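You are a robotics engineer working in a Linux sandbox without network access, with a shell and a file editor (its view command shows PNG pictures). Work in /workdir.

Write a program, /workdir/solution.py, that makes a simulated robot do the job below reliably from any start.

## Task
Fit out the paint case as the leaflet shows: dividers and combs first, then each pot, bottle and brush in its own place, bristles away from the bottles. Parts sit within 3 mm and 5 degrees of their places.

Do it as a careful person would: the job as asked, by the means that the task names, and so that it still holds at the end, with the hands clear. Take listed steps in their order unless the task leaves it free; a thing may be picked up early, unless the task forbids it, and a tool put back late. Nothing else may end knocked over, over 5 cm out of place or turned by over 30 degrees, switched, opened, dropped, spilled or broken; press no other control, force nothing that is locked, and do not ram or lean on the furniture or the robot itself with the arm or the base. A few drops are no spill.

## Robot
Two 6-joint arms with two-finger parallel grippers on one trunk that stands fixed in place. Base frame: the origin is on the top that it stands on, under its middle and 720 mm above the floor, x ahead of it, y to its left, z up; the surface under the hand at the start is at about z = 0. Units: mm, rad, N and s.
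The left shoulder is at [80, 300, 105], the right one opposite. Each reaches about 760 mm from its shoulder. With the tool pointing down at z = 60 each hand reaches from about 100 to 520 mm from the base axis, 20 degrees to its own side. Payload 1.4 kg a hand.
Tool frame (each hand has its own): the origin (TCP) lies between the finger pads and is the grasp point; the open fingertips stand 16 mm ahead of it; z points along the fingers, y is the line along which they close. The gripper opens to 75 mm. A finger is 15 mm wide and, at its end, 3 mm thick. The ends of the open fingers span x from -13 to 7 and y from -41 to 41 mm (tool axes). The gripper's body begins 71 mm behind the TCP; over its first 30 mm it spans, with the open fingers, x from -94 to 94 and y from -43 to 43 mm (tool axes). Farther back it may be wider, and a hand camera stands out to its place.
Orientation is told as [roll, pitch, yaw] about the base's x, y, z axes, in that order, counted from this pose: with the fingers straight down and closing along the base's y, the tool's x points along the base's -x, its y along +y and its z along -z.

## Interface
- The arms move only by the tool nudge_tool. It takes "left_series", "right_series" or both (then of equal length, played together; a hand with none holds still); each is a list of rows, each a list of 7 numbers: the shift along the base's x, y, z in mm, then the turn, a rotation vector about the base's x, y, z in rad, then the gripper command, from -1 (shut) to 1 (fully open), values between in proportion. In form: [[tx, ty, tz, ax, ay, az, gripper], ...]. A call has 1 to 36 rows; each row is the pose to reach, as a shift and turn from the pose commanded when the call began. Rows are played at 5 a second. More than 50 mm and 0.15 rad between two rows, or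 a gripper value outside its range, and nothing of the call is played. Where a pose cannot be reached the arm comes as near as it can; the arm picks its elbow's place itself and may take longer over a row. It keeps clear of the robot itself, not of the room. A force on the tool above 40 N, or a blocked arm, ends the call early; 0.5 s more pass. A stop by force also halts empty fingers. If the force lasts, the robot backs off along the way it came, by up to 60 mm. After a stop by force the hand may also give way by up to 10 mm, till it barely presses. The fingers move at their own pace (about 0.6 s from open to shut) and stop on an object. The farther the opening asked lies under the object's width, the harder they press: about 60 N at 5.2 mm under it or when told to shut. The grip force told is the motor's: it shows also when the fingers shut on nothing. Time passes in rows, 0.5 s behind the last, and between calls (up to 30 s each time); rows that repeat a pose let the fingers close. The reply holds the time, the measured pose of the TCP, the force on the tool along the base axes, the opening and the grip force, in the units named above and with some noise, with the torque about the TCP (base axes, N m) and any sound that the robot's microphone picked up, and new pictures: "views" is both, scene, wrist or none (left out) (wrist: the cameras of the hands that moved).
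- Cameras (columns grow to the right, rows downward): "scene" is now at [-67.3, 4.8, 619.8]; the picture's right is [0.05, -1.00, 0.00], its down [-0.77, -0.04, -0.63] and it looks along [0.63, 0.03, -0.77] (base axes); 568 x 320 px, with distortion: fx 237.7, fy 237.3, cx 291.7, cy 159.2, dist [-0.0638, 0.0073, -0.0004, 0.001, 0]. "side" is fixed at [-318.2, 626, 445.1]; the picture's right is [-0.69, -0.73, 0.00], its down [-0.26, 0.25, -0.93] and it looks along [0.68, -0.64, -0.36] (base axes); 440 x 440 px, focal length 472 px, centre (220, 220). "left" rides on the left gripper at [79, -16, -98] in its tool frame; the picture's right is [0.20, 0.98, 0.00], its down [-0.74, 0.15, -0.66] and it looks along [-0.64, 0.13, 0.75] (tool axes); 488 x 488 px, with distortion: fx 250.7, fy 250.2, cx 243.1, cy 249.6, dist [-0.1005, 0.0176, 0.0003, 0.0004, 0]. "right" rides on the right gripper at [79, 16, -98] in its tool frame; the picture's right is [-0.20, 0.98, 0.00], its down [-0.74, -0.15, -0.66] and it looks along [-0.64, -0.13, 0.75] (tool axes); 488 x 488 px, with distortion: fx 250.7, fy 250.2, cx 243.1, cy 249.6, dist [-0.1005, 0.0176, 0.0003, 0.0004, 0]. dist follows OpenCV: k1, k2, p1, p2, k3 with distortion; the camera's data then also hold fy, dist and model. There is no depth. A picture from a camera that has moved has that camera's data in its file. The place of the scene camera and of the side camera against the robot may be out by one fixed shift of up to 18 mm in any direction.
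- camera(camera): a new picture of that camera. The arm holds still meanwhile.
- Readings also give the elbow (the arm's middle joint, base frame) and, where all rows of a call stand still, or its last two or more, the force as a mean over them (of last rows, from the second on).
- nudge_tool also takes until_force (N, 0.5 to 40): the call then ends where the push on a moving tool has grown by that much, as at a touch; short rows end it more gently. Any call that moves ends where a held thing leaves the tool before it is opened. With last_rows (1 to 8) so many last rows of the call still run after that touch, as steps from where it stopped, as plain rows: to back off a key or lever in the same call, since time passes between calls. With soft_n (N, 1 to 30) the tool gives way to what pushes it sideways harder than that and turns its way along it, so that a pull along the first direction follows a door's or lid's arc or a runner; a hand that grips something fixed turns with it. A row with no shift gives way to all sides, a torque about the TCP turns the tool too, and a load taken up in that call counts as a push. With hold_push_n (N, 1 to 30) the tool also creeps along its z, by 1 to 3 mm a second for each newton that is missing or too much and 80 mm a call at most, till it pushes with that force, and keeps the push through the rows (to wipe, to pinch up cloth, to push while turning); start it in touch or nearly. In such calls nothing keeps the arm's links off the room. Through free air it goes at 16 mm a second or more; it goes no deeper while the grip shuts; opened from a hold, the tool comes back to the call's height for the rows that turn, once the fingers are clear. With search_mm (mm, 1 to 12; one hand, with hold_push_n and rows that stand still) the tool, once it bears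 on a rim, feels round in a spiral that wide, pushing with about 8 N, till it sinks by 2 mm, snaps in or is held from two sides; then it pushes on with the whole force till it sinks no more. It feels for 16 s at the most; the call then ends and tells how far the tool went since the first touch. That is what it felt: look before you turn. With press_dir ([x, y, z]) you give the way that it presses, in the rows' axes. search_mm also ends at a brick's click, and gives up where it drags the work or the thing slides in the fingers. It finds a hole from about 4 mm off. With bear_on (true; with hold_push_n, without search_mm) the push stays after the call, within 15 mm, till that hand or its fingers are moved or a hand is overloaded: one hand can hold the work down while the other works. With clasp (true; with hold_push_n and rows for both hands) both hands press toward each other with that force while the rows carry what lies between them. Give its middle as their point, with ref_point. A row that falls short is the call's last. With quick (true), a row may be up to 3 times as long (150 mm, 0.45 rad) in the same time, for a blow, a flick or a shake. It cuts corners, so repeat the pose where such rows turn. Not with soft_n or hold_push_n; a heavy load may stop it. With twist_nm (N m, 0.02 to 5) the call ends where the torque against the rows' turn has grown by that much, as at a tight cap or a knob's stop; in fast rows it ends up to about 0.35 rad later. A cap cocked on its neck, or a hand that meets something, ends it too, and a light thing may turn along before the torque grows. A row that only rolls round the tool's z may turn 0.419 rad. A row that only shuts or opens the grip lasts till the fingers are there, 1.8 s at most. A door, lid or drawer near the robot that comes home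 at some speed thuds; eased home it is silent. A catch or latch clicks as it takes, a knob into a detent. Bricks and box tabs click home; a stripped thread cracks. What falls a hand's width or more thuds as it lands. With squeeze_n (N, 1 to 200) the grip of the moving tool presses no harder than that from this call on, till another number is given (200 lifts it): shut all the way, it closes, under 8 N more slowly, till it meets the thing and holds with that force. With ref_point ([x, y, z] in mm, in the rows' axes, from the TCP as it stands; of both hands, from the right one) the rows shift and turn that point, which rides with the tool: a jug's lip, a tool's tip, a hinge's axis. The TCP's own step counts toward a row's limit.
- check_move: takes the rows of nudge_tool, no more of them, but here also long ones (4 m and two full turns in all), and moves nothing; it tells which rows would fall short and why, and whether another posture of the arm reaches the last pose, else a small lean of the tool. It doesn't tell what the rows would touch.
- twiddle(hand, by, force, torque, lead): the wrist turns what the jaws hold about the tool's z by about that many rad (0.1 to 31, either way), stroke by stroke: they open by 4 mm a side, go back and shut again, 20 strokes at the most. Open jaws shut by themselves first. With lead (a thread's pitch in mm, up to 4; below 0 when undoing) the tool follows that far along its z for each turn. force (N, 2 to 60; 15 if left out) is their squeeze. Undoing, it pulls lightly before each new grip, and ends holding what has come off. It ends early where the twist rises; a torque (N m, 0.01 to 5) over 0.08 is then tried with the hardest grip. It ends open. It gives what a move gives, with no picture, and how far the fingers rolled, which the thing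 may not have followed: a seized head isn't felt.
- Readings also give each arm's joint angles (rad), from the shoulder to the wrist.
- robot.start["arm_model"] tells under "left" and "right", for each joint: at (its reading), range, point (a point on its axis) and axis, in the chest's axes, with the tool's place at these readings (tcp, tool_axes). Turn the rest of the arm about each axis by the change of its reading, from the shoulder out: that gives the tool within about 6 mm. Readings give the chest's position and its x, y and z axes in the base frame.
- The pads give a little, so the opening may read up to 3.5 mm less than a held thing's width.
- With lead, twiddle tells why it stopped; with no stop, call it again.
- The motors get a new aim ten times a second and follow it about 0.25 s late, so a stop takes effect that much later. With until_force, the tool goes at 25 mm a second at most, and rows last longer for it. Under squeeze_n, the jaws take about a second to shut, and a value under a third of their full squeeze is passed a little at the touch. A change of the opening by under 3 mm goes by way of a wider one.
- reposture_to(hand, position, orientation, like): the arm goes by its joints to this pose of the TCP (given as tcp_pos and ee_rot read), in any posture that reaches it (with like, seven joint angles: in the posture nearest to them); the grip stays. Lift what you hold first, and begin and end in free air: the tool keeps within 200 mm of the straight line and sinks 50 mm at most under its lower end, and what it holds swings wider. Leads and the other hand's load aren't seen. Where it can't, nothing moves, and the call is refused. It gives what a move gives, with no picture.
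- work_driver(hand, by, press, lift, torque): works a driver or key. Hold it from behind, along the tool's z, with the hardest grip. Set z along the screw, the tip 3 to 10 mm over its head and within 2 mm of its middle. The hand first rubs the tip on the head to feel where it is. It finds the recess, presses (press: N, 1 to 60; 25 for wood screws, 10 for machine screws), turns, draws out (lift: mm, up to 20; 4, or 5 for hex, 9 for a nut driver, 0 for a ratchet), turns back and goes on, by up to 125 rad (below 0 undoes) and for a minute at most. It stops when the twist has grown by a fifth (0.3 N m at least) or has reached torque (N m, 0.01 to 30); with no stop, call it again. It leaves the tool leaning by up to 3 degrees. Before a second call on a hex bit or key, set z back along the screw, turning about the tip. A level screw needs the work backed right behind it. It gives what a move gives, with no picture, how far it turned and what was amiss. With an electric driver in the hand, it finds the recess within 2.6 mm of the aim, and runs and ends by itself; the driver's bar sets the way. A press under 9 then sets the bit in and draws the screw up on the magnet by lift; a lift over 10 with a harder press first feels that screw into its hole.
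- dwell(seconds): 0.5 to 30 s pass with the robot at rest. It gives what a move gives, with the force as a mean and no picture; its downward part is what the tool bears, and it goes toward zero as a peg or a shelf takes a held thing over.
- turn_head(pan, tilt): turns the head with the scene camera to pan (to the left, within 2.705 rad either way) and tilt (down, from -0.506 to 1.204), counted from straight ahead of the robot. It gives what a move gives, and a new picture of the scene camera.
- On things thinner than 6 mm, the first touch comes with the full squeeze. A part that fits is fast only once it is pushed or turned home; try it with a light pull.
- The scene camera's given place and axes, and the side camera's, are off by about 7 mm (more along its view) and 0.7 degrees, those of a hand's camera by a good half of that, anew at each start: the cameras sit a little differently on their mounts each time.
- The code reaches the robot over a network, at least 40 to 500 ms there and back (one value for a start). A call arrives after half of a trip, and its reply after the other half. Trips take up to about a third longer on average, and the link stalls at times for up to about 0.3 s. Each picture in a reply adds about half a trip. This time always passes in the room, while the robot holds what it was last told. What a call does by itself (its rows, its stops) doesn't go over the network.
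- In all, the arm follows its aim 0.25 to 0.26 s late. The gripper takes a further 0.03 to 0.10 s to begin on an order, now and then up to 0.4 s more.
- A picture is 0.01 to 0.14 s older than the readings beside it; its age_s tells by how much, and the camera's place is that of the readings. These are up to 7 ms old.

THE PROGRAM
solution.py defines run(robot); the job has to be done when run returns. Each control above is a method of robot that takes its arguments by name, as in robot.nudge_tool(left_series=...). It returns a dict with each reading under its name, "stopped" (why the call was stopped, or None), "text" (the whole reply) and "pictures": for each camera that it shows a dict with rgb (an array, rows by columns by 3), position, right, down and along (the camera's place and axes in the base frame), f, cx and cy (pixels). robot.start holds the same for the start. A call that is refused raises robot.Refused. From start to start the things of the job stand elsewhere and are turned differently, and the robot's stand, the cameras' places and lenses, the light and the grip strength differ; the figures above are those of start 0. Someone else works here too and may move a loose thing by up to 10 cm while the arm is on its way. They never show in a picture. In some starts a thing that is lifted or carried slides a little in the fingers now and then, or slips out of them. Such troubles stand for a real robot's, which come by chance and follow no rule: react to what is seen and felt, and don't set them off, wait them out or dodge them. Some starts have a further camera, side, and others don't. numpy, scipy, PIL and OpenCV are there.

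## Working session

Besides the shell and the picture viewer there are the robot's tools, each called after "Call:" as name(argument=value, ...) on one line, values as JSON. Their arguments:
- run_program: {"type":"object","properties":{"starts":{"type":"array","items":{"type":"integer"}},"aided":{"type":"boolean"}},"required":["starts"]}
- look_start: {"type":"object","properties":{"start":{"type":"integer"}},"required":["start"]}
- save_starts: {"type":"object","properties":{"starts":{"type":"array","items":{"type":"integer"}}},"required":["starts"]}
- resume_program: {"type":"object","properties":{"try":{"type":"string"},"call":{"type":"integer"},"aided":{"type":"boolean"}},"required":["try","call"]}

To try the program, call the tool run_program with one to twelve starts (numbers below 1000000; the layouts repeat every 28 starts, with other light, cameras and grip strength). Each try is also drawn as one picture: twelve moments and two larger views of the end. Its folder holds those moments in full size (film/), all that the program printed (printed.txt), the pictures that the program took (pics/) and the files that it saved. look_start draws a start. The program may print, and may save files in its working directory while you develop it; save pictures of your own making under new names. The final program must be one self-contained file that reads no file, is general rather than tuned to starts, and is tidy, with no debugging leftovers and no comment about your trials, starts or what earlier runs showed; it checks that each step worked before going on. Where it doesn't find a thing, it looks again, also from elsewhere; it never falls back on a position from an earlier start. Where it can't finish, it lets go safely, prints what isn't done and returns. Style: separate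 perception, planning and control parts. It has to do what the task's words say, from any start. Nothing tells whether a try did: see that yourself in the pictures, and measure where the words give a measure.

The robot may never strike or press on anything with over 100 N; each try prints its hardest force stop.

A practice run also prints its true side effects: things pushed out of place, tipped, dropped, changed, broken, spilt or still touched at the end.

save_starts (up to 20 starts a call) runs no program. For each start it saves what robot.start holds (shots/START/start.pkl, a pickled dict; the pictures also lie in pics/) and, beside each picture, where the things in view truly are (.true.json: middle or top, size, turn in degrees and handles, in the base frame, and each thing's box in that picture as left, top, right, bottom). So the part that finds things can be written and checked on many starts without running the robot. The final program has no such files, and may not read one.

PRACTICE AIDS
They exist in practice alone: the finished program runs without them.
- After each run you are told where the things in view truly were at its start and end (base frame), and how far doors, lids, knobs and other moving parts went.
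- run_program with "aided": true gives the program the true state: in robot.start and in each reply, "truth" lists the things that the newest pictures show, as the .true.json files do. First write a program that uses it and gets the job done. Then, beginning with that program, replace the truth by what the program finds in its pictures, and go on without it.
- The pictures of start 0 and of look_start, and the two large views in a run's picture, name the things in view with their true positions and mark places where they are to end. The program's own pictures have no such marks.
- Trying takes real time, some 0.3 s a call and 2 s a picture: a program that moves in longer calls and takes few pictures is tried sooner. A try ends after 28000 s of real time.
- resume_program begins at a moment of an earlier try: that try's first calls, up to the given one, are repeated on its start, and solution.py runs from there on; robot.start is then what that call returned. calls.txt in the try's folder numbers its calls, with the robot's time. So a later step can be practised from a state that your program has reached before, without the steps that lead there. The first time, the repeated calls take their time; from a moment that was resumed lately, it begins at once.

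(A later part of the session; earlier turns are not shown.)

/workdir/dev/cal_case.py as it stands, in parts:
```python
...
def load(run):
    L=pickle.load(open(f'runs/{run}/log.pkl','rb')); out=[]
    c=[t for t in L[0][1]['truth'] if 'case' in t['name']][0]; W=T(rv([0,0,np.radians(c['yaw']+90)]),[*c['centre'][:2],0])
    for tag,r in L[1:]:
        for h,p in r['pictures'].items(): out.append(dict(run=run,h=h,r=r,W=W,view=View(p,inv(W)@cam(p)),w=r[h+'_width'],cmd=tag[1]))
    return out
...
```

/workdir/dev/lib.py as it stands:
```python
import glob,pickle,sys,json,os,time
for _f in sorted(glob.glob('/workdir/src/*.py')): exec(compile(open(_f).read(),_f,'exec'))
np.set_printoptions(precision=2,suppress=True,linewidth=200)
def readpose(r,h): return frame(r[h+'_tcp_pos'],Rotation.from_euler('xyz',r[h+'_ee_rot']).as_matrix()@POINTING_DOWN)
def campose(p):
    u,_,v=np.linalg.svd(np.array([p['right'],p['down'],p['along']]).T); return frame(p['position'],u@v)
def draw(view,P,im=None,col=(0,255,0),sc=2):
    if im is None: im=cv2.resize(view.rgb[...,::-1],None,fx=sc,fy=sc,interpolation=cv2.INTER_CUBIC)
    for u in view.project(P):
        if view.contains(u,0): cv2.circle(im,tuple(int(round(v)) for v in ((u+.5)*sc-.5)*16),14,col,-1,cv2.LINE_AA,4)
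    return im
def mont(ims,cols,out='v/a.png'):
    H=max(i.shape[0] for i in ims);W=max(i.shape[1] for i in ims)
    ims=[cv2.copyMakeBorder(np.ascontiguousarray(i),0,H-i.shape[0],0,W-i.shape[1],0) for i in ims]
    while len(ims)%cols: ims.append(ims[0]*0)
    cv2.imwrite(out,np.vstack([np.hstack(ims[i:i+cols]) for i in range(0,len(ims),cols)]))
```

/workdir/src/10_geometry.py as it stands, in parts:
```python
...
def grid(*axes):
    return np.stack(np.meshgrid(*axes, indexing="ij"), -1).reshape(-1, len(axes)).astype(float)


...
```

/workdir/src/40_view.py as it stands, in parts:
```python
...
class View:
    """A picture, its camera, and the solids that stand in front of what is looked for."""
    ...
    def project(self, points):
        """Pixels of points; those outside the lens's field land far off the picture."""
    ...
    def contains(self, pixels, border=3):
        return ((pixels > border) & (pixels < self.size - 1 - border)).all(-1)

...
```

View /workdir/v/a.png

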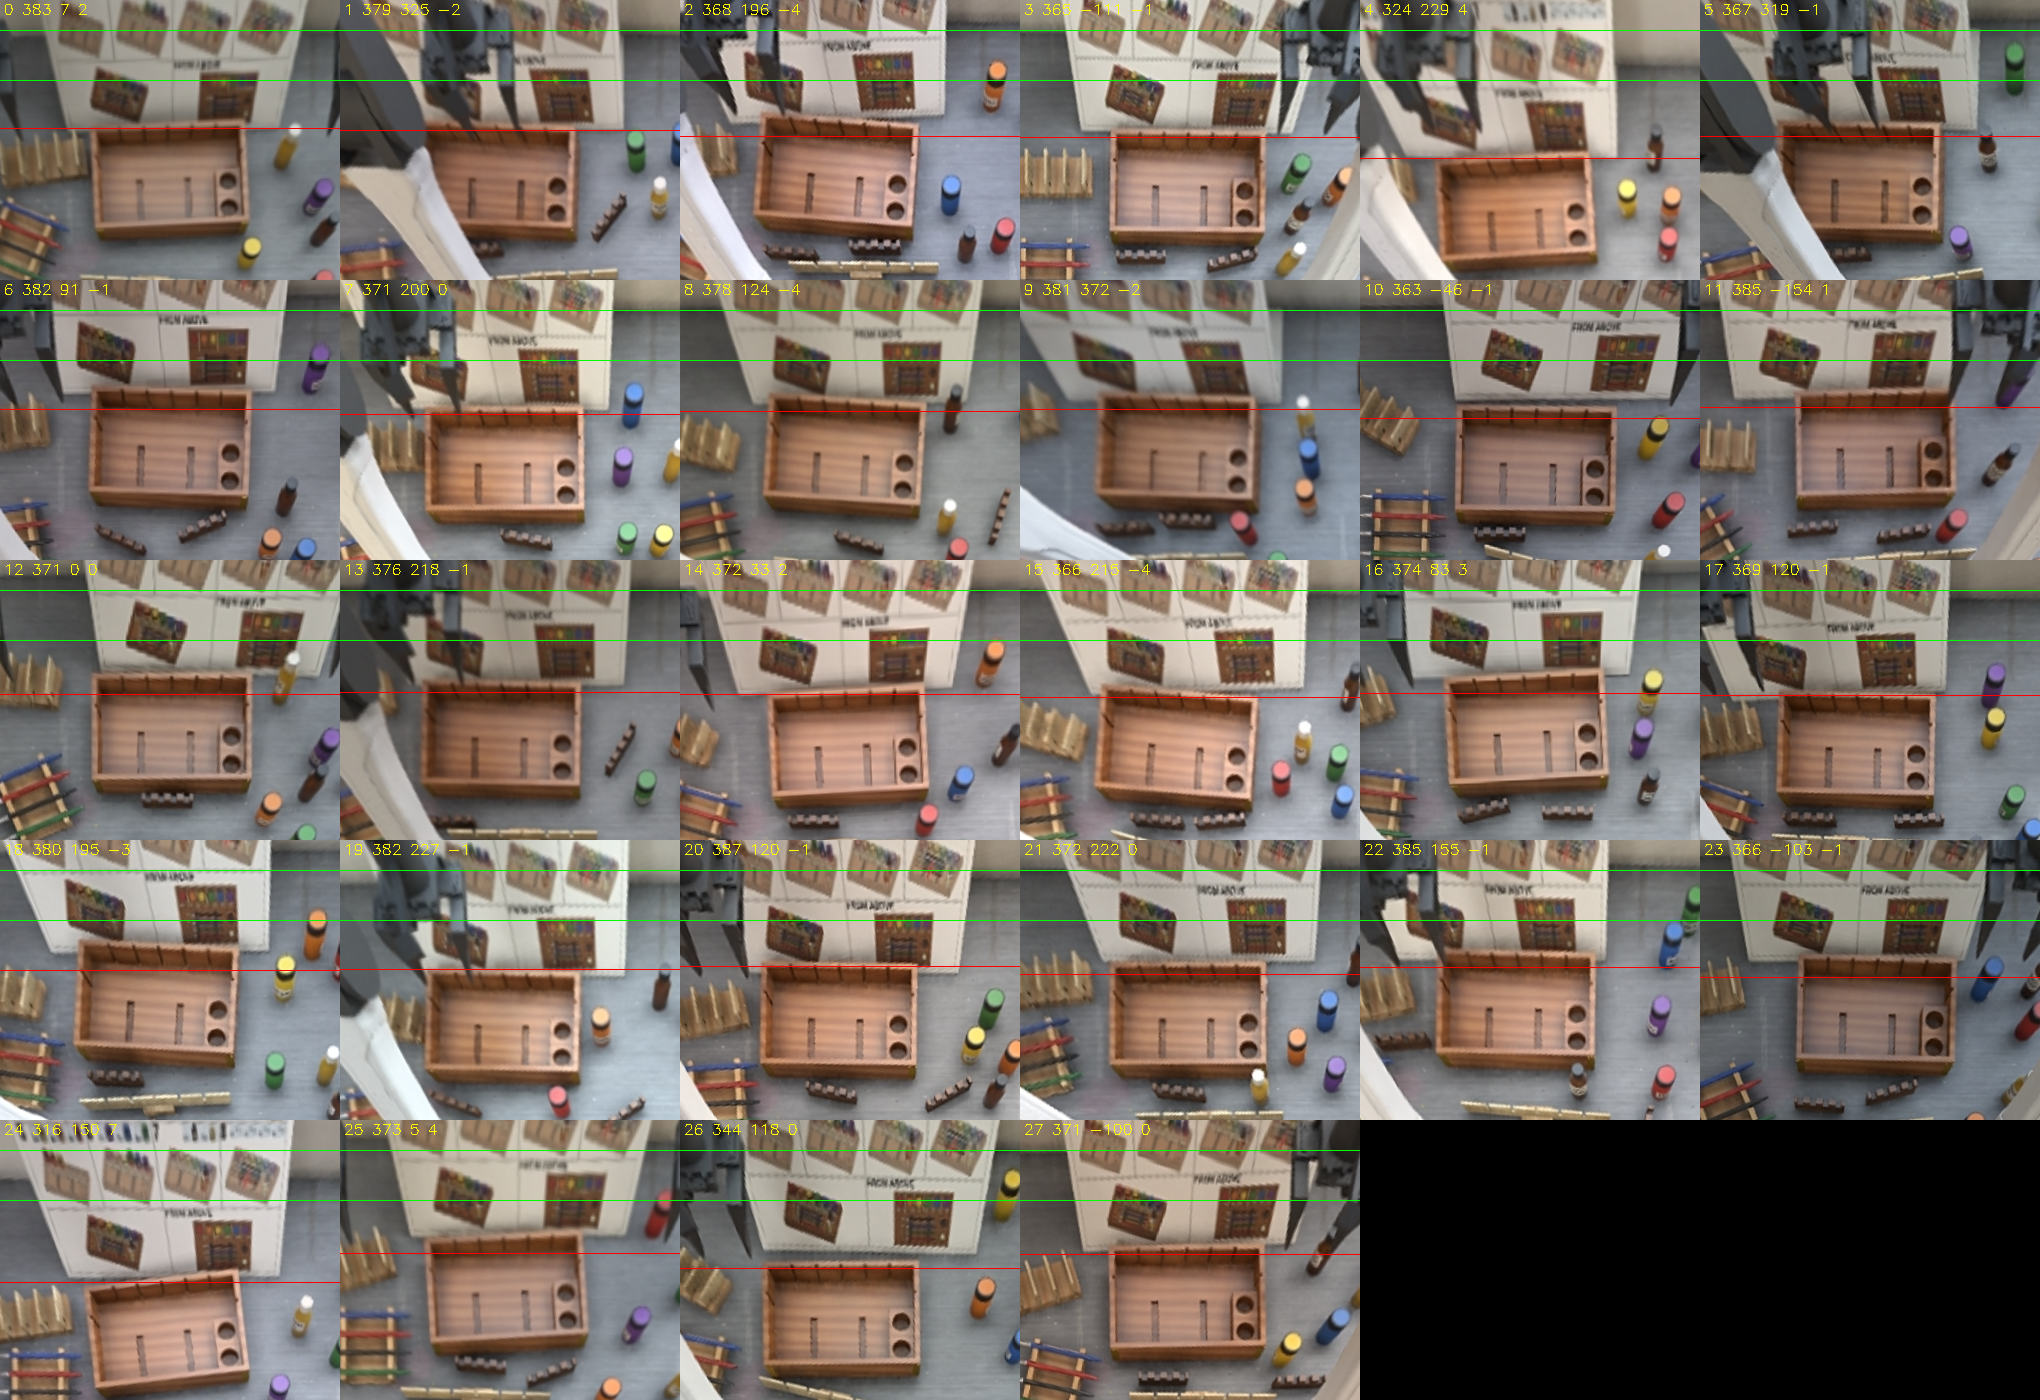

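```bash
cd /workdir
cat > dev/t.py <<'E'
exec(open('dev/lib.py').read())
S={}
for s in range(32):
    r=pickle.load(open(f'shots/{s}/start.pkl','rb')); v=View(r['pictures']['scene'],campose(r['pictures']['scene']))
    t=json.load(open(f'shots/{s}/pics/000_scene.true.json')); t=t if isinstance(t,list) else t['things']
    P=grid(np.arange(60,500,8.),np.arange(-400,500,8.),[0]); u=v.project(P); u=u[v.contains(u)].astype(int); c=v.rgb[u[:,1],u[:,0]].astype(float)
    m=np.median(c,0)
    for k in range(3): m=np.median(c[np.abs(np.log((c+1)/m)-np.log((c+1)/m).mean(1)[:,None]).max(1)<.05],0)
    print(s,m,end='; ')
    n=v.rgb/m
    for x in t:
        p=np.array(x['centre'],float); name=x['name']
        if 'pot' in name: p[2]=45
        u=v.project(p); 
        if not v.contains(u,8): continue
        i,j=u.round().astype(int); rad=5 if 'case' not in name else 12; w=n[j-rad:j+rad+1,i-rad:i+rad+1].reshape(-1,3); sat=(w.max(1)-w.min(1))/w.max(1)
        k=np.argsort(-sat if 'divider' not in name else -w[:,0]*(sat>.12))[:(20 if 'pot' in name else 10 if 'case' not in name else 400)]; S.setdefault(name,[]).append(np.median(w[k],0))
print()
for k,c in S.items():
    c=np.array(c); hsv=cv2.cvtColor(c[None].astype(np.float32),cv2.COLOR_RGB2HSV)[0]; hsv=hsv[hsv[:,1]>.12]; hsv[:,0]=(hsv[:,0]+30)%360-30
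    print(k,len(hsv),*[np.percentile(hsv[:,i],[3,20,50,80,97]) for i in range(3)])
E
python dev/t.py
```

```text
0 [111. 116. 120.]; 1 [140. 144. 154.]; 2 [149. 155. 171.]; 3 [129. 133. 138.]; 4 [154. 153. 154.]; 5 [137. 146. 154.]; 6 [119. 120. 127.]; 7 [156. 163. 169.]; 8 [135. 137. 136.]; 9 [127. 137. 149.]; 10 [105. 106. 112.]; 11 [109. 109. 112.]; 12 [119. 124. 128.]; 13 [125. 127. 130.]; 14 [146. 143. 147.]; 15 [160. 164. 170.]; 16 [135. 140. 144.]; 17 [127. 133. 140.]; 18 [141. 149. 158.]; 19 [168. 180. 189.]; 20 [151. 150. 150.]; 21 [141. 146. 152.]; 22 [144. 146. 150.]; 23 [93. 95. 97.]; 24 [144. 149. 158.]; 25 [117. 117. 117.]; 26 [128. 133. 134.]; 27 [122. 117. 113.]; 28 [114. 120. 128.]; 29 [117. 129. 137.]; 30 [153. 157. 163.]; 31 [112. 112. 118.]; 
wooden paint case 32 [19.13 21.   21.58 22.46 23.24] [0.28 0.33 0.38 0.45 0.51] [1.09 1.25 1.36 1.44 1.52]
long divider 32 [32.35 34.39 35.33 37.14 46.62] [0.21 0.25 0.28 0.34 0.37] [1.24 1.37 1.63 1.76 1.98]
short divider 155 [30.03 32.91 34.08 35.37 36.73] [0.14 0.26 0.34 0.37 0.4 ] [0.75 1.15 1.29 1.46 1.68]
brush comb 63 [18.16 19.68 21.18 23.53 26.19] [0.33 0.38 0.48 0.53 0.58] [0.27 0.35 0.43 0.48 0.66]
red paint pot 29 [0.65 1.53 2.81 3.96 6.8 ] [0.45 0.5  0.62 0.72 0.74] [0.65 0.8  1.03 1.65 1.73]
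orange paint pot 30 [21.6  23.21 24.02 25.37 31.19] [0.38 0.57 0.71 0.77 0.81] [0.57 0.87 1.11 1.54 1.75]
yellow paint pot 30 [36.84 41.92 43.86 50.33 59.13] [0.36 0.51 0.71 0.77 0.84] [0.43 0.48 1.17 1.66 1.78]
green paint pot 32 [ 35.11 104.35 109.15 118.74 123.91] [0.13 0.3  0.38 0.48 0.52] [0.51 0.63 0.71 1.38 1.66]
blue paint pot 32 [196.44 216.   216.92 218.09 219.56] [0.38 0.46 0.51 0.61 0.65] [0.56 0.79 1.46 1.64 1.91]
purple paint pot 31 [245.73 271.97 274.35 280.54 288.79] [0.29 0.34 0.4  0.45 0.5 ] [0.52 0.64 0.77 1.37 1.52]
oil bottle 32 [36.71 37.97 38.78 40.2  41.56] [0.61 0.68 0.71 0.76 0.79] [0.78 0.97 1.04 1.15 1.28]
```

```bash
cd /workdir && ls -la . src dev runs | head -120 && cat src/10_geometry.py
```

```text
.:
total 48
drwxr-xr-x  9 agent agent 4096 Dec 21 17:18 .
drwxr-xr-x 22 root  root  4096 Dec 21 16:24 ..
drwxr-xr-x  2 agent agent 4096 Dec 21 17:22 dev
drwxr-xr-x  2 agent agent 4096 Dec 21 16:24 pics
drwxr-xr-x 11 agent agent 4096 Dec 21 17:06 runs
drwxr-xr-x 34 agent agent 4096 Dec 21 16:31 shots
-rw-r--r--  1 agent agent 5723 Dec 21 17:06 solution.py
drwxr-xr-x  2 agent agent 4096 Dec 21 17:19 src
drwxr-xr-x  3 agent agent 4096 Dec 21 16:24 start0
drwxr-xr-x  2 agent agent 4096 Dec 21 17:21 v

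dev:
total 3316
drwxr-xr-x 2 agent agent    4096 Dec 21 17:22 .
drwxr-xr-x 9 agent agent    4096 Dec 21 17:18 ..
-rw-r--r-- 1 agent agent  113515 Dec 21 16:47 armobs.pkl
-rw-r--r-- 1 agent agent    1613 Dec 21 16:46 ba_case.py
-rw-r--r-- 1 agent agent    5343 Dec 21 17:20 ba_parts.py
-rw-r--r-- 1 agent agent    1121 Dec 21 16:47 cal_arm.py
-rw-r--r-- 1 agent agent    2502 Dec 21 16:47 cal_arm2.py
-rw-r--r-- 1 agent agent    3923 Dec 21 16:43 cal_case.py
-rw-r--r-- 1 agent agent    4147 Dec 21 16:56 cal_finger.py
-rw-r--r-- 1 agent agent    4016 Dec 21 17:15 cal_finger2.py
-rw-r--r-- 1 agent agent    2149 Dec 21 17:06 exp_base.py
-rw-r--r-- 1 agent agent    6398 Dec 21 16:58 finger.pkl
-rw-r--r-- 1 agent agent    6602 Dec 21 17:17 finger2.pkl
-rw-r--r-- 1 agent agent    2321 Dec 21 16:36 kin.py
-rw-r--r-- 1 agent agent 3124928 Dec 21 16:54 leaf.npy
-rw-r--r-- 1 agent agent    2093 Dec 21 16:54 leaf.py
-rw-r--r-- 1 agent agent    1068 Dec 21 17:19 lib.py
-rw-r--r-- 1 agent agent     650 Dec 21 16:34 mont.py
-rw-r--r-- 1 agent agent    1014 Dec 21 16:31 ov.py
-rw-r--r-- 1 agent agent   21242 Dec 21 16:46 poses0.pkl
-rw-r--r-- 1 agent agent   24308 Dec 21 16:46 poses1.pkl
-rw-r--r-- 1 agent agent     966 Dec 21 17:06 stiff.py
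-rw-r--r-- 1 agent agent    1354 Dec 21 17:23 t.py
-rw-r--r-- 1 agent agent    5973 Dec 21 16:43 vis.py
-rw-r--r-- 1 agent agent     678 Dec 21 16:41 zoom.py

runs:
total 44
drwxr-xr-x 11 agent agent 4096 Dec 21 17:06 .
drwxr-xr-x  9 agent agent 4096 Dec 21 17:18 ..
drwxr-xr-x  3 agent agent 4096 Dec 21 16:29 002_start1
drwxr-xr-x  4 agent agent 4096 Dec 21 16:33 004_start0
drwxr-xr-x  4 agent agent 4096 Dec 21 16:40 005_start0
drwxr-xr-x  4 agent agent 4096 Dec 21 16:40 005_start12
drwxr-xr-x  4 agent agent 4096 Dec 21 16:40 005_start25
drwxr-xr-x  4 agent agent 4096 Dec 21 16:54 006_start0
drwxr-xr-x  4 agent agent 4096 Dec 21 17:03 007_start0
drwxr-xr-x  4 agent agent 4096 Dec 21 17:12 008_start0
drwxr-xr-x  4 agent agent 4096 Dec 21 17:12 008_start12

src:
total 32
drwxr-xr-x 2 agent agent 4096 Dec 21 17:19 .
drwxr-xr-x 9 agent agent 4096 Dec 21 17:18 ..
-rw-r--r-- 1 agent agent 5734 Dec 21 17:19 10_geometry.py
-rw-r--r-- 1 agent agent 7466 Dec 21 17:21 20_shapes.py
-rw-r--r-- 1 agent agent 6559 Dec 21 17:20 40_view.py
"""Fits out the paint case: dividers, combs, pots, bottles and brushes.

Parts of the program:
  geometry    frames, the arm's kinematics and the shapes of the things
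  perception  finds the things in pictures and calibrates the arms on the case
  planning    chooses hands, grips, viewpoints and clear paths
  control     moves the arms, grips, and feels the parts into their places
  job         the order of work, its checks and its second attempts

Units are mm, rad and N. Poses are 4 x 4 matrices. The case's frame has its origin
under its middle, x towards its back wall and y to the left.
"""
import itertools

import cv2
import numpy as np
from scipy.optimize import least_squares
from scipy.spatial import ConvexHull
from scipy.spatial.transform import Rotation

# =============================================================================
# Geometry: frames
# =============================================================================

X, Y, Z = np.eye(3)


def rot(vector):
    """The rotation matrix of a rotation vector."""
    return cv2.Rodrigues(np.asarray(vector, float))[0]


def rotvec(matrix):
    return Rotation.from_matrix(matrix[:3, :3]).as_rotvec()


def frame(position=(0, 0, 0), rotation=np.eye(3)):
    pose = np.eye(4)
    pose[:3, :3], pose[:3, 3] = rotation, position
    return pose


def planar(x, y, yaw=0.0, z=0.0):
    return frame((x, y, z), rot(yaw * Z))


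def heading(pose):
    return np.arctan2(pose[1, 0] - pose[0, 1], pose[0, 0] + pose[1, 1])


def inverse(pose):
    return frame(-pose[:3, :3].T @ pose[:3, 3], pose[:3, :3].T)


def apply(pose, points):
    return np.asarray(points) @ pose[:3, :3].T + pose[:3, 3]


def twist(motion, pivot=(0, 0, 0)):
    """A shift motion[:3] and a turn motion[3:] about the pivot."""
    turn = rot(motion[3:])
    return frame(np.add(pivot, motion[:3]) - turn @ pivot, turn)


def difference(a, b):
    """Shift and rotation vector that lead from pose a to pose b."""
    return np.r_[b[:3, 3] - a[:3, 3], rotvec(b[:3, :3] @ a[:3, :3].T)]


def between(a, b, share):
    return twist(difference(a, b) * share, a[:3, 3]) @ a


def norm(vectors):
    return np.linalg.norm(vectors, axis=-1)


def unit(vectors):
    return vectors / np.maximum(norm(vectors), 1e-9)[..., None]


def grid(*axes):
    return np.stack(np.meshgrid(*axes, indexing="ij"), -1).reshape(-1, len(axes)).astype(float)


def spread(a, b, spacing):
    """Evenly spaced points on the line from a to b, short of its ends."""
    a, b = np.asarray(a, float), np.asarray(b, float)
    count = max(1, int(norm(b - a) / spacing))
    return a + (b - a) * ((np.arange(count) + 0.5) / count)[:, None]


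# =============================================================================
# Geometry: the arms (the right one mirrors the left one)
# =============================================================================

HANDS = ("left", "right")
MIRROR = {"left": np.eye(4), "right": np.diag([1.0, -1, 1, 1])}
ARM_BASE = np.array([60.0, 300, 105])
SHOULDER_OUT, UPPER_ARM, FOREARM, ELBOW_BEND, WRIST_LINK = 20.0, 264.0, 252.3, 0.24, 74.0
TCP_FROM_WRIST = np.array([44.0, 0, 166.3])
JOINT_RANGE = np.array([[-2.583, 3.019], [-1.536, 2.059], [0.3, 3.054],
                        [-1.536, 1.536], [0.035, 3.107], [-2.059, 2.059]])
JOINT_STIFFNESS = np.array([80.0, 80, 80, 10, 10, 10]) * 1000  # N mm / rad
FULL_OPENING = 75.0
POINTING_DOWN = np.diag([-1.0, 1, -1])
CAMERA_MOUNT = {"left": frame((78.62, -16.31, -97.6), rot((-0.5995, -0.4881, 1.3036))),
                "right": frame((78.62, 16.31, -97.6), rot((-0.5149, -0.6325, 1.6899)))}


def chain(q, hand):
    """The tool's pose, and a point on each joint's axis."""
    swing = rot(-q[0] * Z)
    pitch = np.cumsum(q[1:4]) - (0, ELBOW_BEND, 0)
    links = np.c_[np.sin(pitch), np.zeros(3), np.cos(pitch)] * [[UPPER_ARM], [FOREARM], [WRIST_LINK]]
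    joints = ARM_BASE + np.cumsum(np.vstack([0 * X, SHOULDER_OUT * X, links, 0 * X]), 0) @ swing.T
    turn = swing @ rot(pitch[2] * Y) @ rot((np.pi / 2 - q[4]) * X) @ rot(-q[5] * Z)
    mirror = MIRROR[hand]
    return mirror @ frame(joints[5] + turn @ TCP_FROM_WRIST, turn) @ mirror, apply(mirror, joints)


def forward(q, hand):
    return chain(q, hand)[0]


def joint_angles(pose, hand):
    """The elbow-up posture for a tool pose, or None beyond the arm's length."""
    pose = MIRROR[hand] @ pose @ MIRROR[hand]
    across, along = pose[:3, 0], pose[:3, 2]
    wrist = pose[:3, 3] - pose[:3, :3] @ TCP_FROM_WRIST - ARM_BASE
    azimuth = np.arctan2(wrist[1], wrist[0])
    outward = np.array([np.cos(azimuth), np.sin(azimuth), 0])
    sideways = np.array([-outward[1], outward[0], 0])
    pitch = np.arctan2(along @ outward, along[2]) % (2 * np.pi)
    front = np.sin(pitch) * Z - np.cos(pitch) * outward
    u = wrist @ outward - SHOULDER_OUT - WRIST_LINK * np.sin(pitch)
    v = wrist[2] - WRIST_LINK * np.cos(pitch)
    cosine = (u * u + v * v - UPPER_ARM ** 2 - FOREARM ** 2) / (2 * UPPER_ARM * FOREARM)
    if abs(cosine) >= 1:
        return None
    bend = np.arccos(cosine)
    shoulder = np.arctan2(u, v) - np.arctan2(FOREARM * np.sin(bend), UPPER_ARM + FOREARM * cosine)
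    elbow = bend + ELBOW_BEND
    return np.array([-azimuth, shoulder, elbow, pitch - shoulder - elbow,
                     np.arccos(np.clip(-along @ sideways, -1, 1)),
                     np.arctan2(-pose[:3, 1] @ front, -across @ front)])


def joint_margin(q):
    return -1.0 if q is None else min((q - JOINT_RANGE[:, 0]).min(), (JOINT_RANGE[:, 1] - q).min())


def hand_pose(position, yaw=0.0, lean=0.0, roll=0.0):
    """A pose with the fingers down, leaning towards the direction yaw."""
    return frame(position, rot(yaw * Z) @ rot(-lean * Y) @ rot(roll * X) @ POINTING_DOWN)
```

```bash
cd /workdir && cat src/20_shapes.py src/40_view.py && cat dev/lib.py
```

```text
# =============================================================================
# Geometry: shapes
# =============================================================================

class Solid:
    """A union of convex pieces, each given by the outward planes of its faces."""

    def __init__(self, corner_sets):
        self.corner_sets = [np.asarray(corners, float) for corners in corner_sets]
        faces = [np.unique(ConvexHull(corners).equations.round(6), axis=0) for corners in self.corner_sets]
        most = max(map(len, faces))
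        self.planes = np.array([np.resize(planes, (most, 4)) for planes in faces])
        corners = np.vstack(self.corner_sets)
        self.low, self.high = corners.min(0), corners.max(0)
        self.middle, self.radius = (self.low + self.high) / 2, norm(self.high - self.low) / 2

    def distance(self, points):
        """Distance from the surface, negative inside; it errs on the short side."""
        levels = self.planes[..., :3] @ points.T + self.planes[..., 3:]
        return levels.max(1).min(0)

    def hides(self, eye, points, grow=-0.05):
        """Whether the solid, grown by so much, lies between the eye and each point."""
        rate = self.planes[..., :3] @ (points - eye).T
        room = grow - self.planes[..., :3] @ eye - self.planes[..., 3]
        reach = room[..., None] / np.where(np.abs(rate) < 1e-9, 1e-9, rate)
        enter = np.where(rate <= -1e-9, reach, -np.inf).max(1)
        leave = np.where(rate > -1e-9, reach, np.inf).min(1)
        return ((enter < leave) & (enter < 1) & (leave > 0)).any(0)

    def cloud(self, spacing=12.0):
        """Points that cover the edges and faces, for collision tests."""
        points = []
        for corners in self.corner_sets:
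            for a, b, c in corners[ConvexHull(corners).simplices]:
                steps = int(max(norm(b - a), norm(c - a), norm(c - b)) / spacing * 2) + 1
                weights = grid(*[np.linspace(0, 1, steps + 1)] * 2)
                points.append(a + weights[weights.sum(1) < 1.001] @ (b - a, c - a))
        points = np.vstack(points)
        points = points[np.argsort(-norm(points - self.middle))]
        first = np.unique(np.floor((points - self.middle) / spacing), axis=0, return_index=True)[1]
        return np.vstack([points[first], *[c for c in self.corner_sets if len(c) <= 8]])


class Blocks(Solid):
    """Boxes with boxes cut out of them, each as ((x0, x1), (y0, y1), (z0, z1))."""

    def __init__(self, boxes, cuts=(), rings=(), spacing=3.0):
        boxes, cuts = (np.array(b, float).reshape(-1, 3, 2) for b in (boxes, cuts))
        self.marks = [np.unique(np.r_[boxes[:, axis].ravel(), cuts[:, axis].ravel()]) for axis in range(3)]
        self.filled = np.zeros([len(marks) + 1 for marks in self.marks], bool)
        for group, value in ((boxes, True), (cuts, False)):
            for box in group:
                self.filled[tuple(slice(*(np.searchsorted(m, span) + 1)) for m, span in zip(self.marks, box))] = value
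        super().__init__([grid(*box) for box in self._pieces()])
        rows = [np.hstack([point, unit(b - a), *normals]) for a, b, *normals in self._edges()
                for point in spread(a, b, spacing)]
        for x, y, z, radius in rings:
            rows += [np.hstack([(x, y, z) + radius * out, np.cross(Z, out), Z, Z]) for out in circle(36)]
        self.edge_points = np.array(rows).reshape(-1, 4, 3).transpose(1, 0, 2)

    def _pieces(self):
        left = self.filled.copy()
        while left.any():
            low = np.array(np.unravel_index(left.argmax(), left.shape))
            high = low + 1
            for step in np.eye(3, dtype=int):
                while self.filled[tuple(map(slice, low, high + step))].all():
                    high = high + step
            left[tuple(map(slice, low, high))] = False
            yield [(marks[a - 1], marks[b - 1]) for marks, a, b in zip(self.marks, low, high)]

    def _edges(self):
        """Each edge's ends and the normals of its two faces; those are zero in an inner corner."""
        for a in range(3):
            b, c = (a + 1) % 3, (a + 2) % 3
            cells = self.filled.transpose(a, b, c)
            codes = cells[:, :-1, :-1] + cells[:, 1:, :-1] * 2 + cells[:, :-1, 1:] * 4 + cells[:, 1:, 1:] * 8
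            for j, k in np.ndindex(codes.shape[1:]):
                changes = np.flatnonzero(np.diff(codes[:, j, k]))
                for start, end in zip(changes, changes[1:]):
                    code = int(codes[end, j, k])
                    if bin(code).count("1") % 2:
                        edge = np.zeros((4, 3))
                        edge[:2, a] = self.marks[a][[start, end]]
                        edge[:2, b], edge[:2, c] = self.marks[b][j], self.marks[c][k]
                        edge[2, b], edge[3, c] = {1: (1, 1), 2: (-1, 1), 4: (1, -1), 8: (-1, -1)}.get(code, (0, 0))
                        yield edge

    def edges(self, eye):
        """Points and directions of the edges that the eye sees."""
        points, directions = self.edge_points[:2]
        seen = ~self.hides(eye, points)
        return points[seen], directions[seen]


def circle(count, phase=0.0):
    angles = phase + np.arange(count) * 2 * np.pi / count
    return np.c_[np.cos(angles), np.sin(angles), np.zeros(count)]


class Turned(Solid):
    """A body of revolution, from convex runs of (radius, height), with the rings that show on it.

    Its axis is z, turned by the given rotation.
    """

    def __init__(self, runs, rings, turn=np.eye(3), spacing=2.5):
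        super().__init__([np.vstack([r * circle(16) + z * Z for r, z in run]) @ turn.T for run in runs])
        self.runs, self.turn, self.spacing = runs, turn, spacing
        outward = [circle(max(16, int(2 * np.pi * radius / spacing))) for radius, _ in rings]
        self.ring_points = np.vstack([radius * out + z * Z for (radius, z), out in zip(rings, outward)])
        self.ring_directions = np.cross(Z, np.vstack(outward))

    def edges(self, eye):
        points, directions = [self.ring_points], [self.ring_directions]
        x, y, height = eye @ self.turn
        for run in self.runs:
            for (r0, z0), (r1, z1) in zip(run, run[1:]):
                cosine = (r0 + (r1 - r0) / (z1 - z0) * (height - z0)) / max(np.hypot(x, y), 1e-6)
                for side in (-1, 1) if abs(cosine) < 1 else ():
                    out = circle(1, np.arctan2(y, x) + side * np.arccos(cosine))[0]
                    a, b = r0 * out + z0 * Z, r1 * out + z1 * Z
                    points.append(spread(a, b, self.spacing))
                    directions.append(np.tile(unit(b - a), (len(points[-1]), 1)))
        points, directions = np.vstack(points) @ self.turn.T, np.vstack(directions) @ self.turn.T
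        seen = ~self.hides(eye, points)
        return points[seen], directions[seen]


class Group(Solid):
    """Several shapes, each with its pose, taken as one."""

    def __init__(self, members):
        super().__init__([apply(pose, corners) for shape, pose in members for corners in shape.corner_sets])
        self.members = members

    def edges(self, eye):
        found = [(pose, *shape.edges(apply(inverse(pose), eye))) for shape, pose in self.members]
        points = np.vstack([apply(pose, own) for pose, own, _ in found])
        directions = np.vstack([own @ pose[:3, :3].T for pose, _, own in found])
        seen = ~self.hides(eye, points)
        return points[seen], directions[seen]


# =============================================================================
# Perception: pictures and edge fits
# =============================================================================

class View:
    """A picture, its camera, and the solids that stand in front of what is looked for."""

    def __init__(self, picture, pose, blinds=()):
        self.rgb, self.pose, self.blinds = picture["rgb"], pose, list(blinds)
        self.focal = np.array([picture["f"], picture.get("fy", picture["f"])])
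        self.centre = np.array([picture["cx"], picture["cy"]])
        self.distortion = np.array(picture.get("dist", np.zeros(5)), float)
        self.size = np.array(self.rgb.shape[1::-1])
        self.tone = cv2.GaussianBlur(np.sqrt(self.rgb.astype(np.float32) + 8) * 16, (0, 0), 0.6)
        self.maps = {}

    @property
    def eye(self):
        return self.pose[:3, 3]

    def project(self, points):
        """Pixels of points; those outside the lens's field land far off the picture."""
        local = (points - self.eye) @ self.pose[:3, :3]
        depth = np.maximum(local[..., 2], 1e-3)
        x, y = local[..., 0] / depth, local[..., 1] / depth
        square = np.minimum(x * x + y * y, 3.5)
        k1, k2, p1, p2 = self.distortion[:4]
        gain = 1 + k1 * square + k2 * square * square
        near = square < 3.5
        bent = np.stack([x * gain + near * (2 * p1 * x * y + p2 * (square + 2 * x * x)),
                         y * gain + near * (2 * p2 * x * y + p1 * (square + 2 * y * y))], -1)
        return np.clip(bent * self.focal + self.centre, -1e4, 1e4)

    def rays(self, pixels):
        matrix = np.array([[self.focal[0], 0, self.centre[0]], [0, self.focal[1], self.centre[1]], [0, 0, 1]])
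        flat = cv2.undistortPointsIter(np.asarray(pixels, float).reshape(-1, 1, 2), matrix, self.distortion,
                                       None, None, (cv2.TERM_CRITERIA_COUNT, 20, 0))[:, 0]
        return np.c_[flat, np.ones(len(flat))] @ self.pose[:3, :3].T

    def at_height(self, pixels, z):
        rays = self.rays(pixels)
        return self.eye + rays * ((z - self.eye[2]) / np.minimum(rays[:, 2], -1e-3))[:, None]

    def contains(self, pixels, border=3):
        return ((pixels > border) & (pixels < self.size - 1 - border)).all(-1)

    def sees(self, points):
        seen = self.contains(self.project(points))
        for shape, pose, grow in self.blinds:
            back = inverse(pose)
            seen[seen] = ~shape.hides(apply(back, self.eye), apply(back, points[seen]), grow)
        return seen

    def normals(self, points, directions):
        """Pixels of edge points, the edges' normals there, and their length in pixels per mm."""
        pixels = self.project(points)
        along = (self.project(points + 0.05 * directions) - pixels) / 0.05
        return pixels, unit(along)[:, ::-1] * (1, -1), norm(along)


def sample(image, pixels):
    """The image at pixels given as rows x columns x 2."""
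    return cv2.remap(image, pixels.astype(np.float32), None, cv2.INTER_LINEAR, borderMode=cv2.BORDER_REPLICATE)


def find_edges(image, pixels, normals, reach, rising=None):
    """Offset along each normal of the likeliest edge, and its strength (0 where there is none).

    Where rising is +1 or -1, only edges that get brighter or darker along the normal count.
    """
    step = 0.5 if reach <= 4 else 1.0
    offsets = np.arange(-reach - 2 * step, reach + 2.1 * step, step)
    line = pixels[:, None] + offsets[:, None] * normals[:, None]
    along = normals[:, None, ::-1] * (1, -1)
    profile = np.mean([sample(image, line + shift * along) for shift in (-1.5, 0, 1.5)], 0)
    slope = np.atleast_3d(profile[:, 2:] - profile[:, :-2]) / (2 * step)
    strength = np.sqrt((slope ** 2).mean(2))
    before, middle, after = strength[:, :-2], strength[:, 1:-1], strength[:, 2:]
    peak = (middle >= before) & (middle > after) & (middle > 1.5)
    if rising is not None:
        peak &= slope[:, 1:-1].sum(2) * rising[:, None] >= 0
    merit = peak * middle / (middle + 5) * np.exp(-0.5 * (offsets[2:-2] / (0.7 * reach)) ** 2)
    best = np.arange(len(pixels)), merit.argmax(1)
    a, b, c, found = before[best], middle[best], after[best], peak[best]
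    return offsets[2:-2][best[1]] + found * step * 0.5 * (a - c) / np.minimum(a - 2 * b + c, -1e-6), b * found


def visible_edges(view, shape, pose):
    """The shape's edge points and directions, in its own frame, that the view should show."""
    points, directions = shape.edges(apply(inverse(pose), view.eye))
    placed = apply(pose, points)
    length = view.normals(placed, directions @ pose[:3, :3].T)[2]
    keep = view.sees(placed) & (length * norm(placed - view.eye) > 0.2 * view.focal[0])
    return points[keep], directions[keep]


def edge_equations(view, pose, points, directions, reach, pivot, image=None, rising=None):
    """How each edge point moves in the picture with a twist, how far it should, and its weight."""
    placed = apply(pose, points)
    pixels, normals, _ = view.normals(placed, directions @ pose[:3, :3].T)
    offsets, strength = find_edges(view.tone if image is None else image, pixels, normals, reach, rising)
    slope = np.stack([((view.project(placed + 0.01 * axis) - pixels) * normals).sum(1) for axis in (X, Y, Z)], 1) / 0.01
    return np.c_[slope, np.cross(placed - pivot, slope)], offsets, strength / (strength + 5) * view.contains(pixels)


def edge_maps(view, bins=12):
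    """For each direction, how clearly the picture shows an edge across it, from 0 to 1."""
    if "edges" not in view.maps:
        gx, gy = (cv2.Sobel(view.tone, -1, *order) / 8 for order in ((1, 0), (0, 1)))
        xx, xy, yy = (gx * gx).mean(2), (gx * gy).mean(2), (gy * gy).mean(2)
        maps = []
        for c, s in circle(2 * bins)[:bins, :2].astype(np.float32):
            across = np.maximum(xx * c * c + 2 * xy * c * s + yy * s * s, 0)
            clear = np.maximum(np.sqrt(across) - np.sqrt(np.maximum(xx + yy - across, 0)) - 0.5, 0)
            maps.append(cv2.GaussianBlur(clear / (clear + 4), (0, 0), 0.8))
        view.maps["edges"] = np.array(maps)
    return view.maps["edges"]


def look_up(maps, pixels, layers=0):
    cells = np.clip(np.rint(pixels).astype(int), 0, np.array(maps.shape[:0:-1]) - 1)
    return maps[layers, cells[..., 1], cells[..., 0]]


def edge_score(view, pixels, normals):
    maps = edge_maps(view)
    layers = np.rint(np.arctan2(normals[..., 1], normals[..., 0]) / np.pi * len(maps)).astype(int) % len(maps)
    return look_up(maps, pixels, layers).mean(-1)

import glob,pickle,sys,json,os,time
for _f in sorted(glob.glob('/workdir/src/*.py')): exec(compile(open(_f).read(),_f,'exec'))
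np.set_printoptions(precision=2,suppress=True,linewidth=200)
def readpose(r,h): return frame(r[h+'_tcp_pos'],Rotation.from_euler('xyz',r[h+'_ee_rot']).as_matrix()@POINTING_DOWN)
def campose(p):
    u,_,v=np.linalg.svd(np.array([p['right'],p['down'],p['along']]).T); return frame(p['position'],u@v)
def draw(view,P,im=None,col=(0,255,0),sc=2):
    if im is None: im=cv2.resize(view.rgb[...,::-1],None,fx=sc,fy=sc,interpolation=cv2.INTER_CUBIC)
    for u in view.project(P):
        if view.contains(u,0): cv2.circle(im,tuple(int(round(v)) for v in ((u+.5)*sc-.5)*16),14,col,-1,cv2.LINE_AA,4)
    return im
def mont(ims,cols,out='v/a.png'):
    H=max(i.shape[0] for i in ims);W=max(i.shape[1] for i in ims)
    ims=[cv2.copyMakeBorder(np.ascontiguousarray(i),0,H-i.shape[0],0,W-i.shape[1],0) for i in ims]
    while len(ims)%cols: ims.append(ims[0]*0)
    cv2.imwrite(out,np.vstack([np.hstack(ims[i:i+cols]) for i in range(0,len(ims),cols)]))
```

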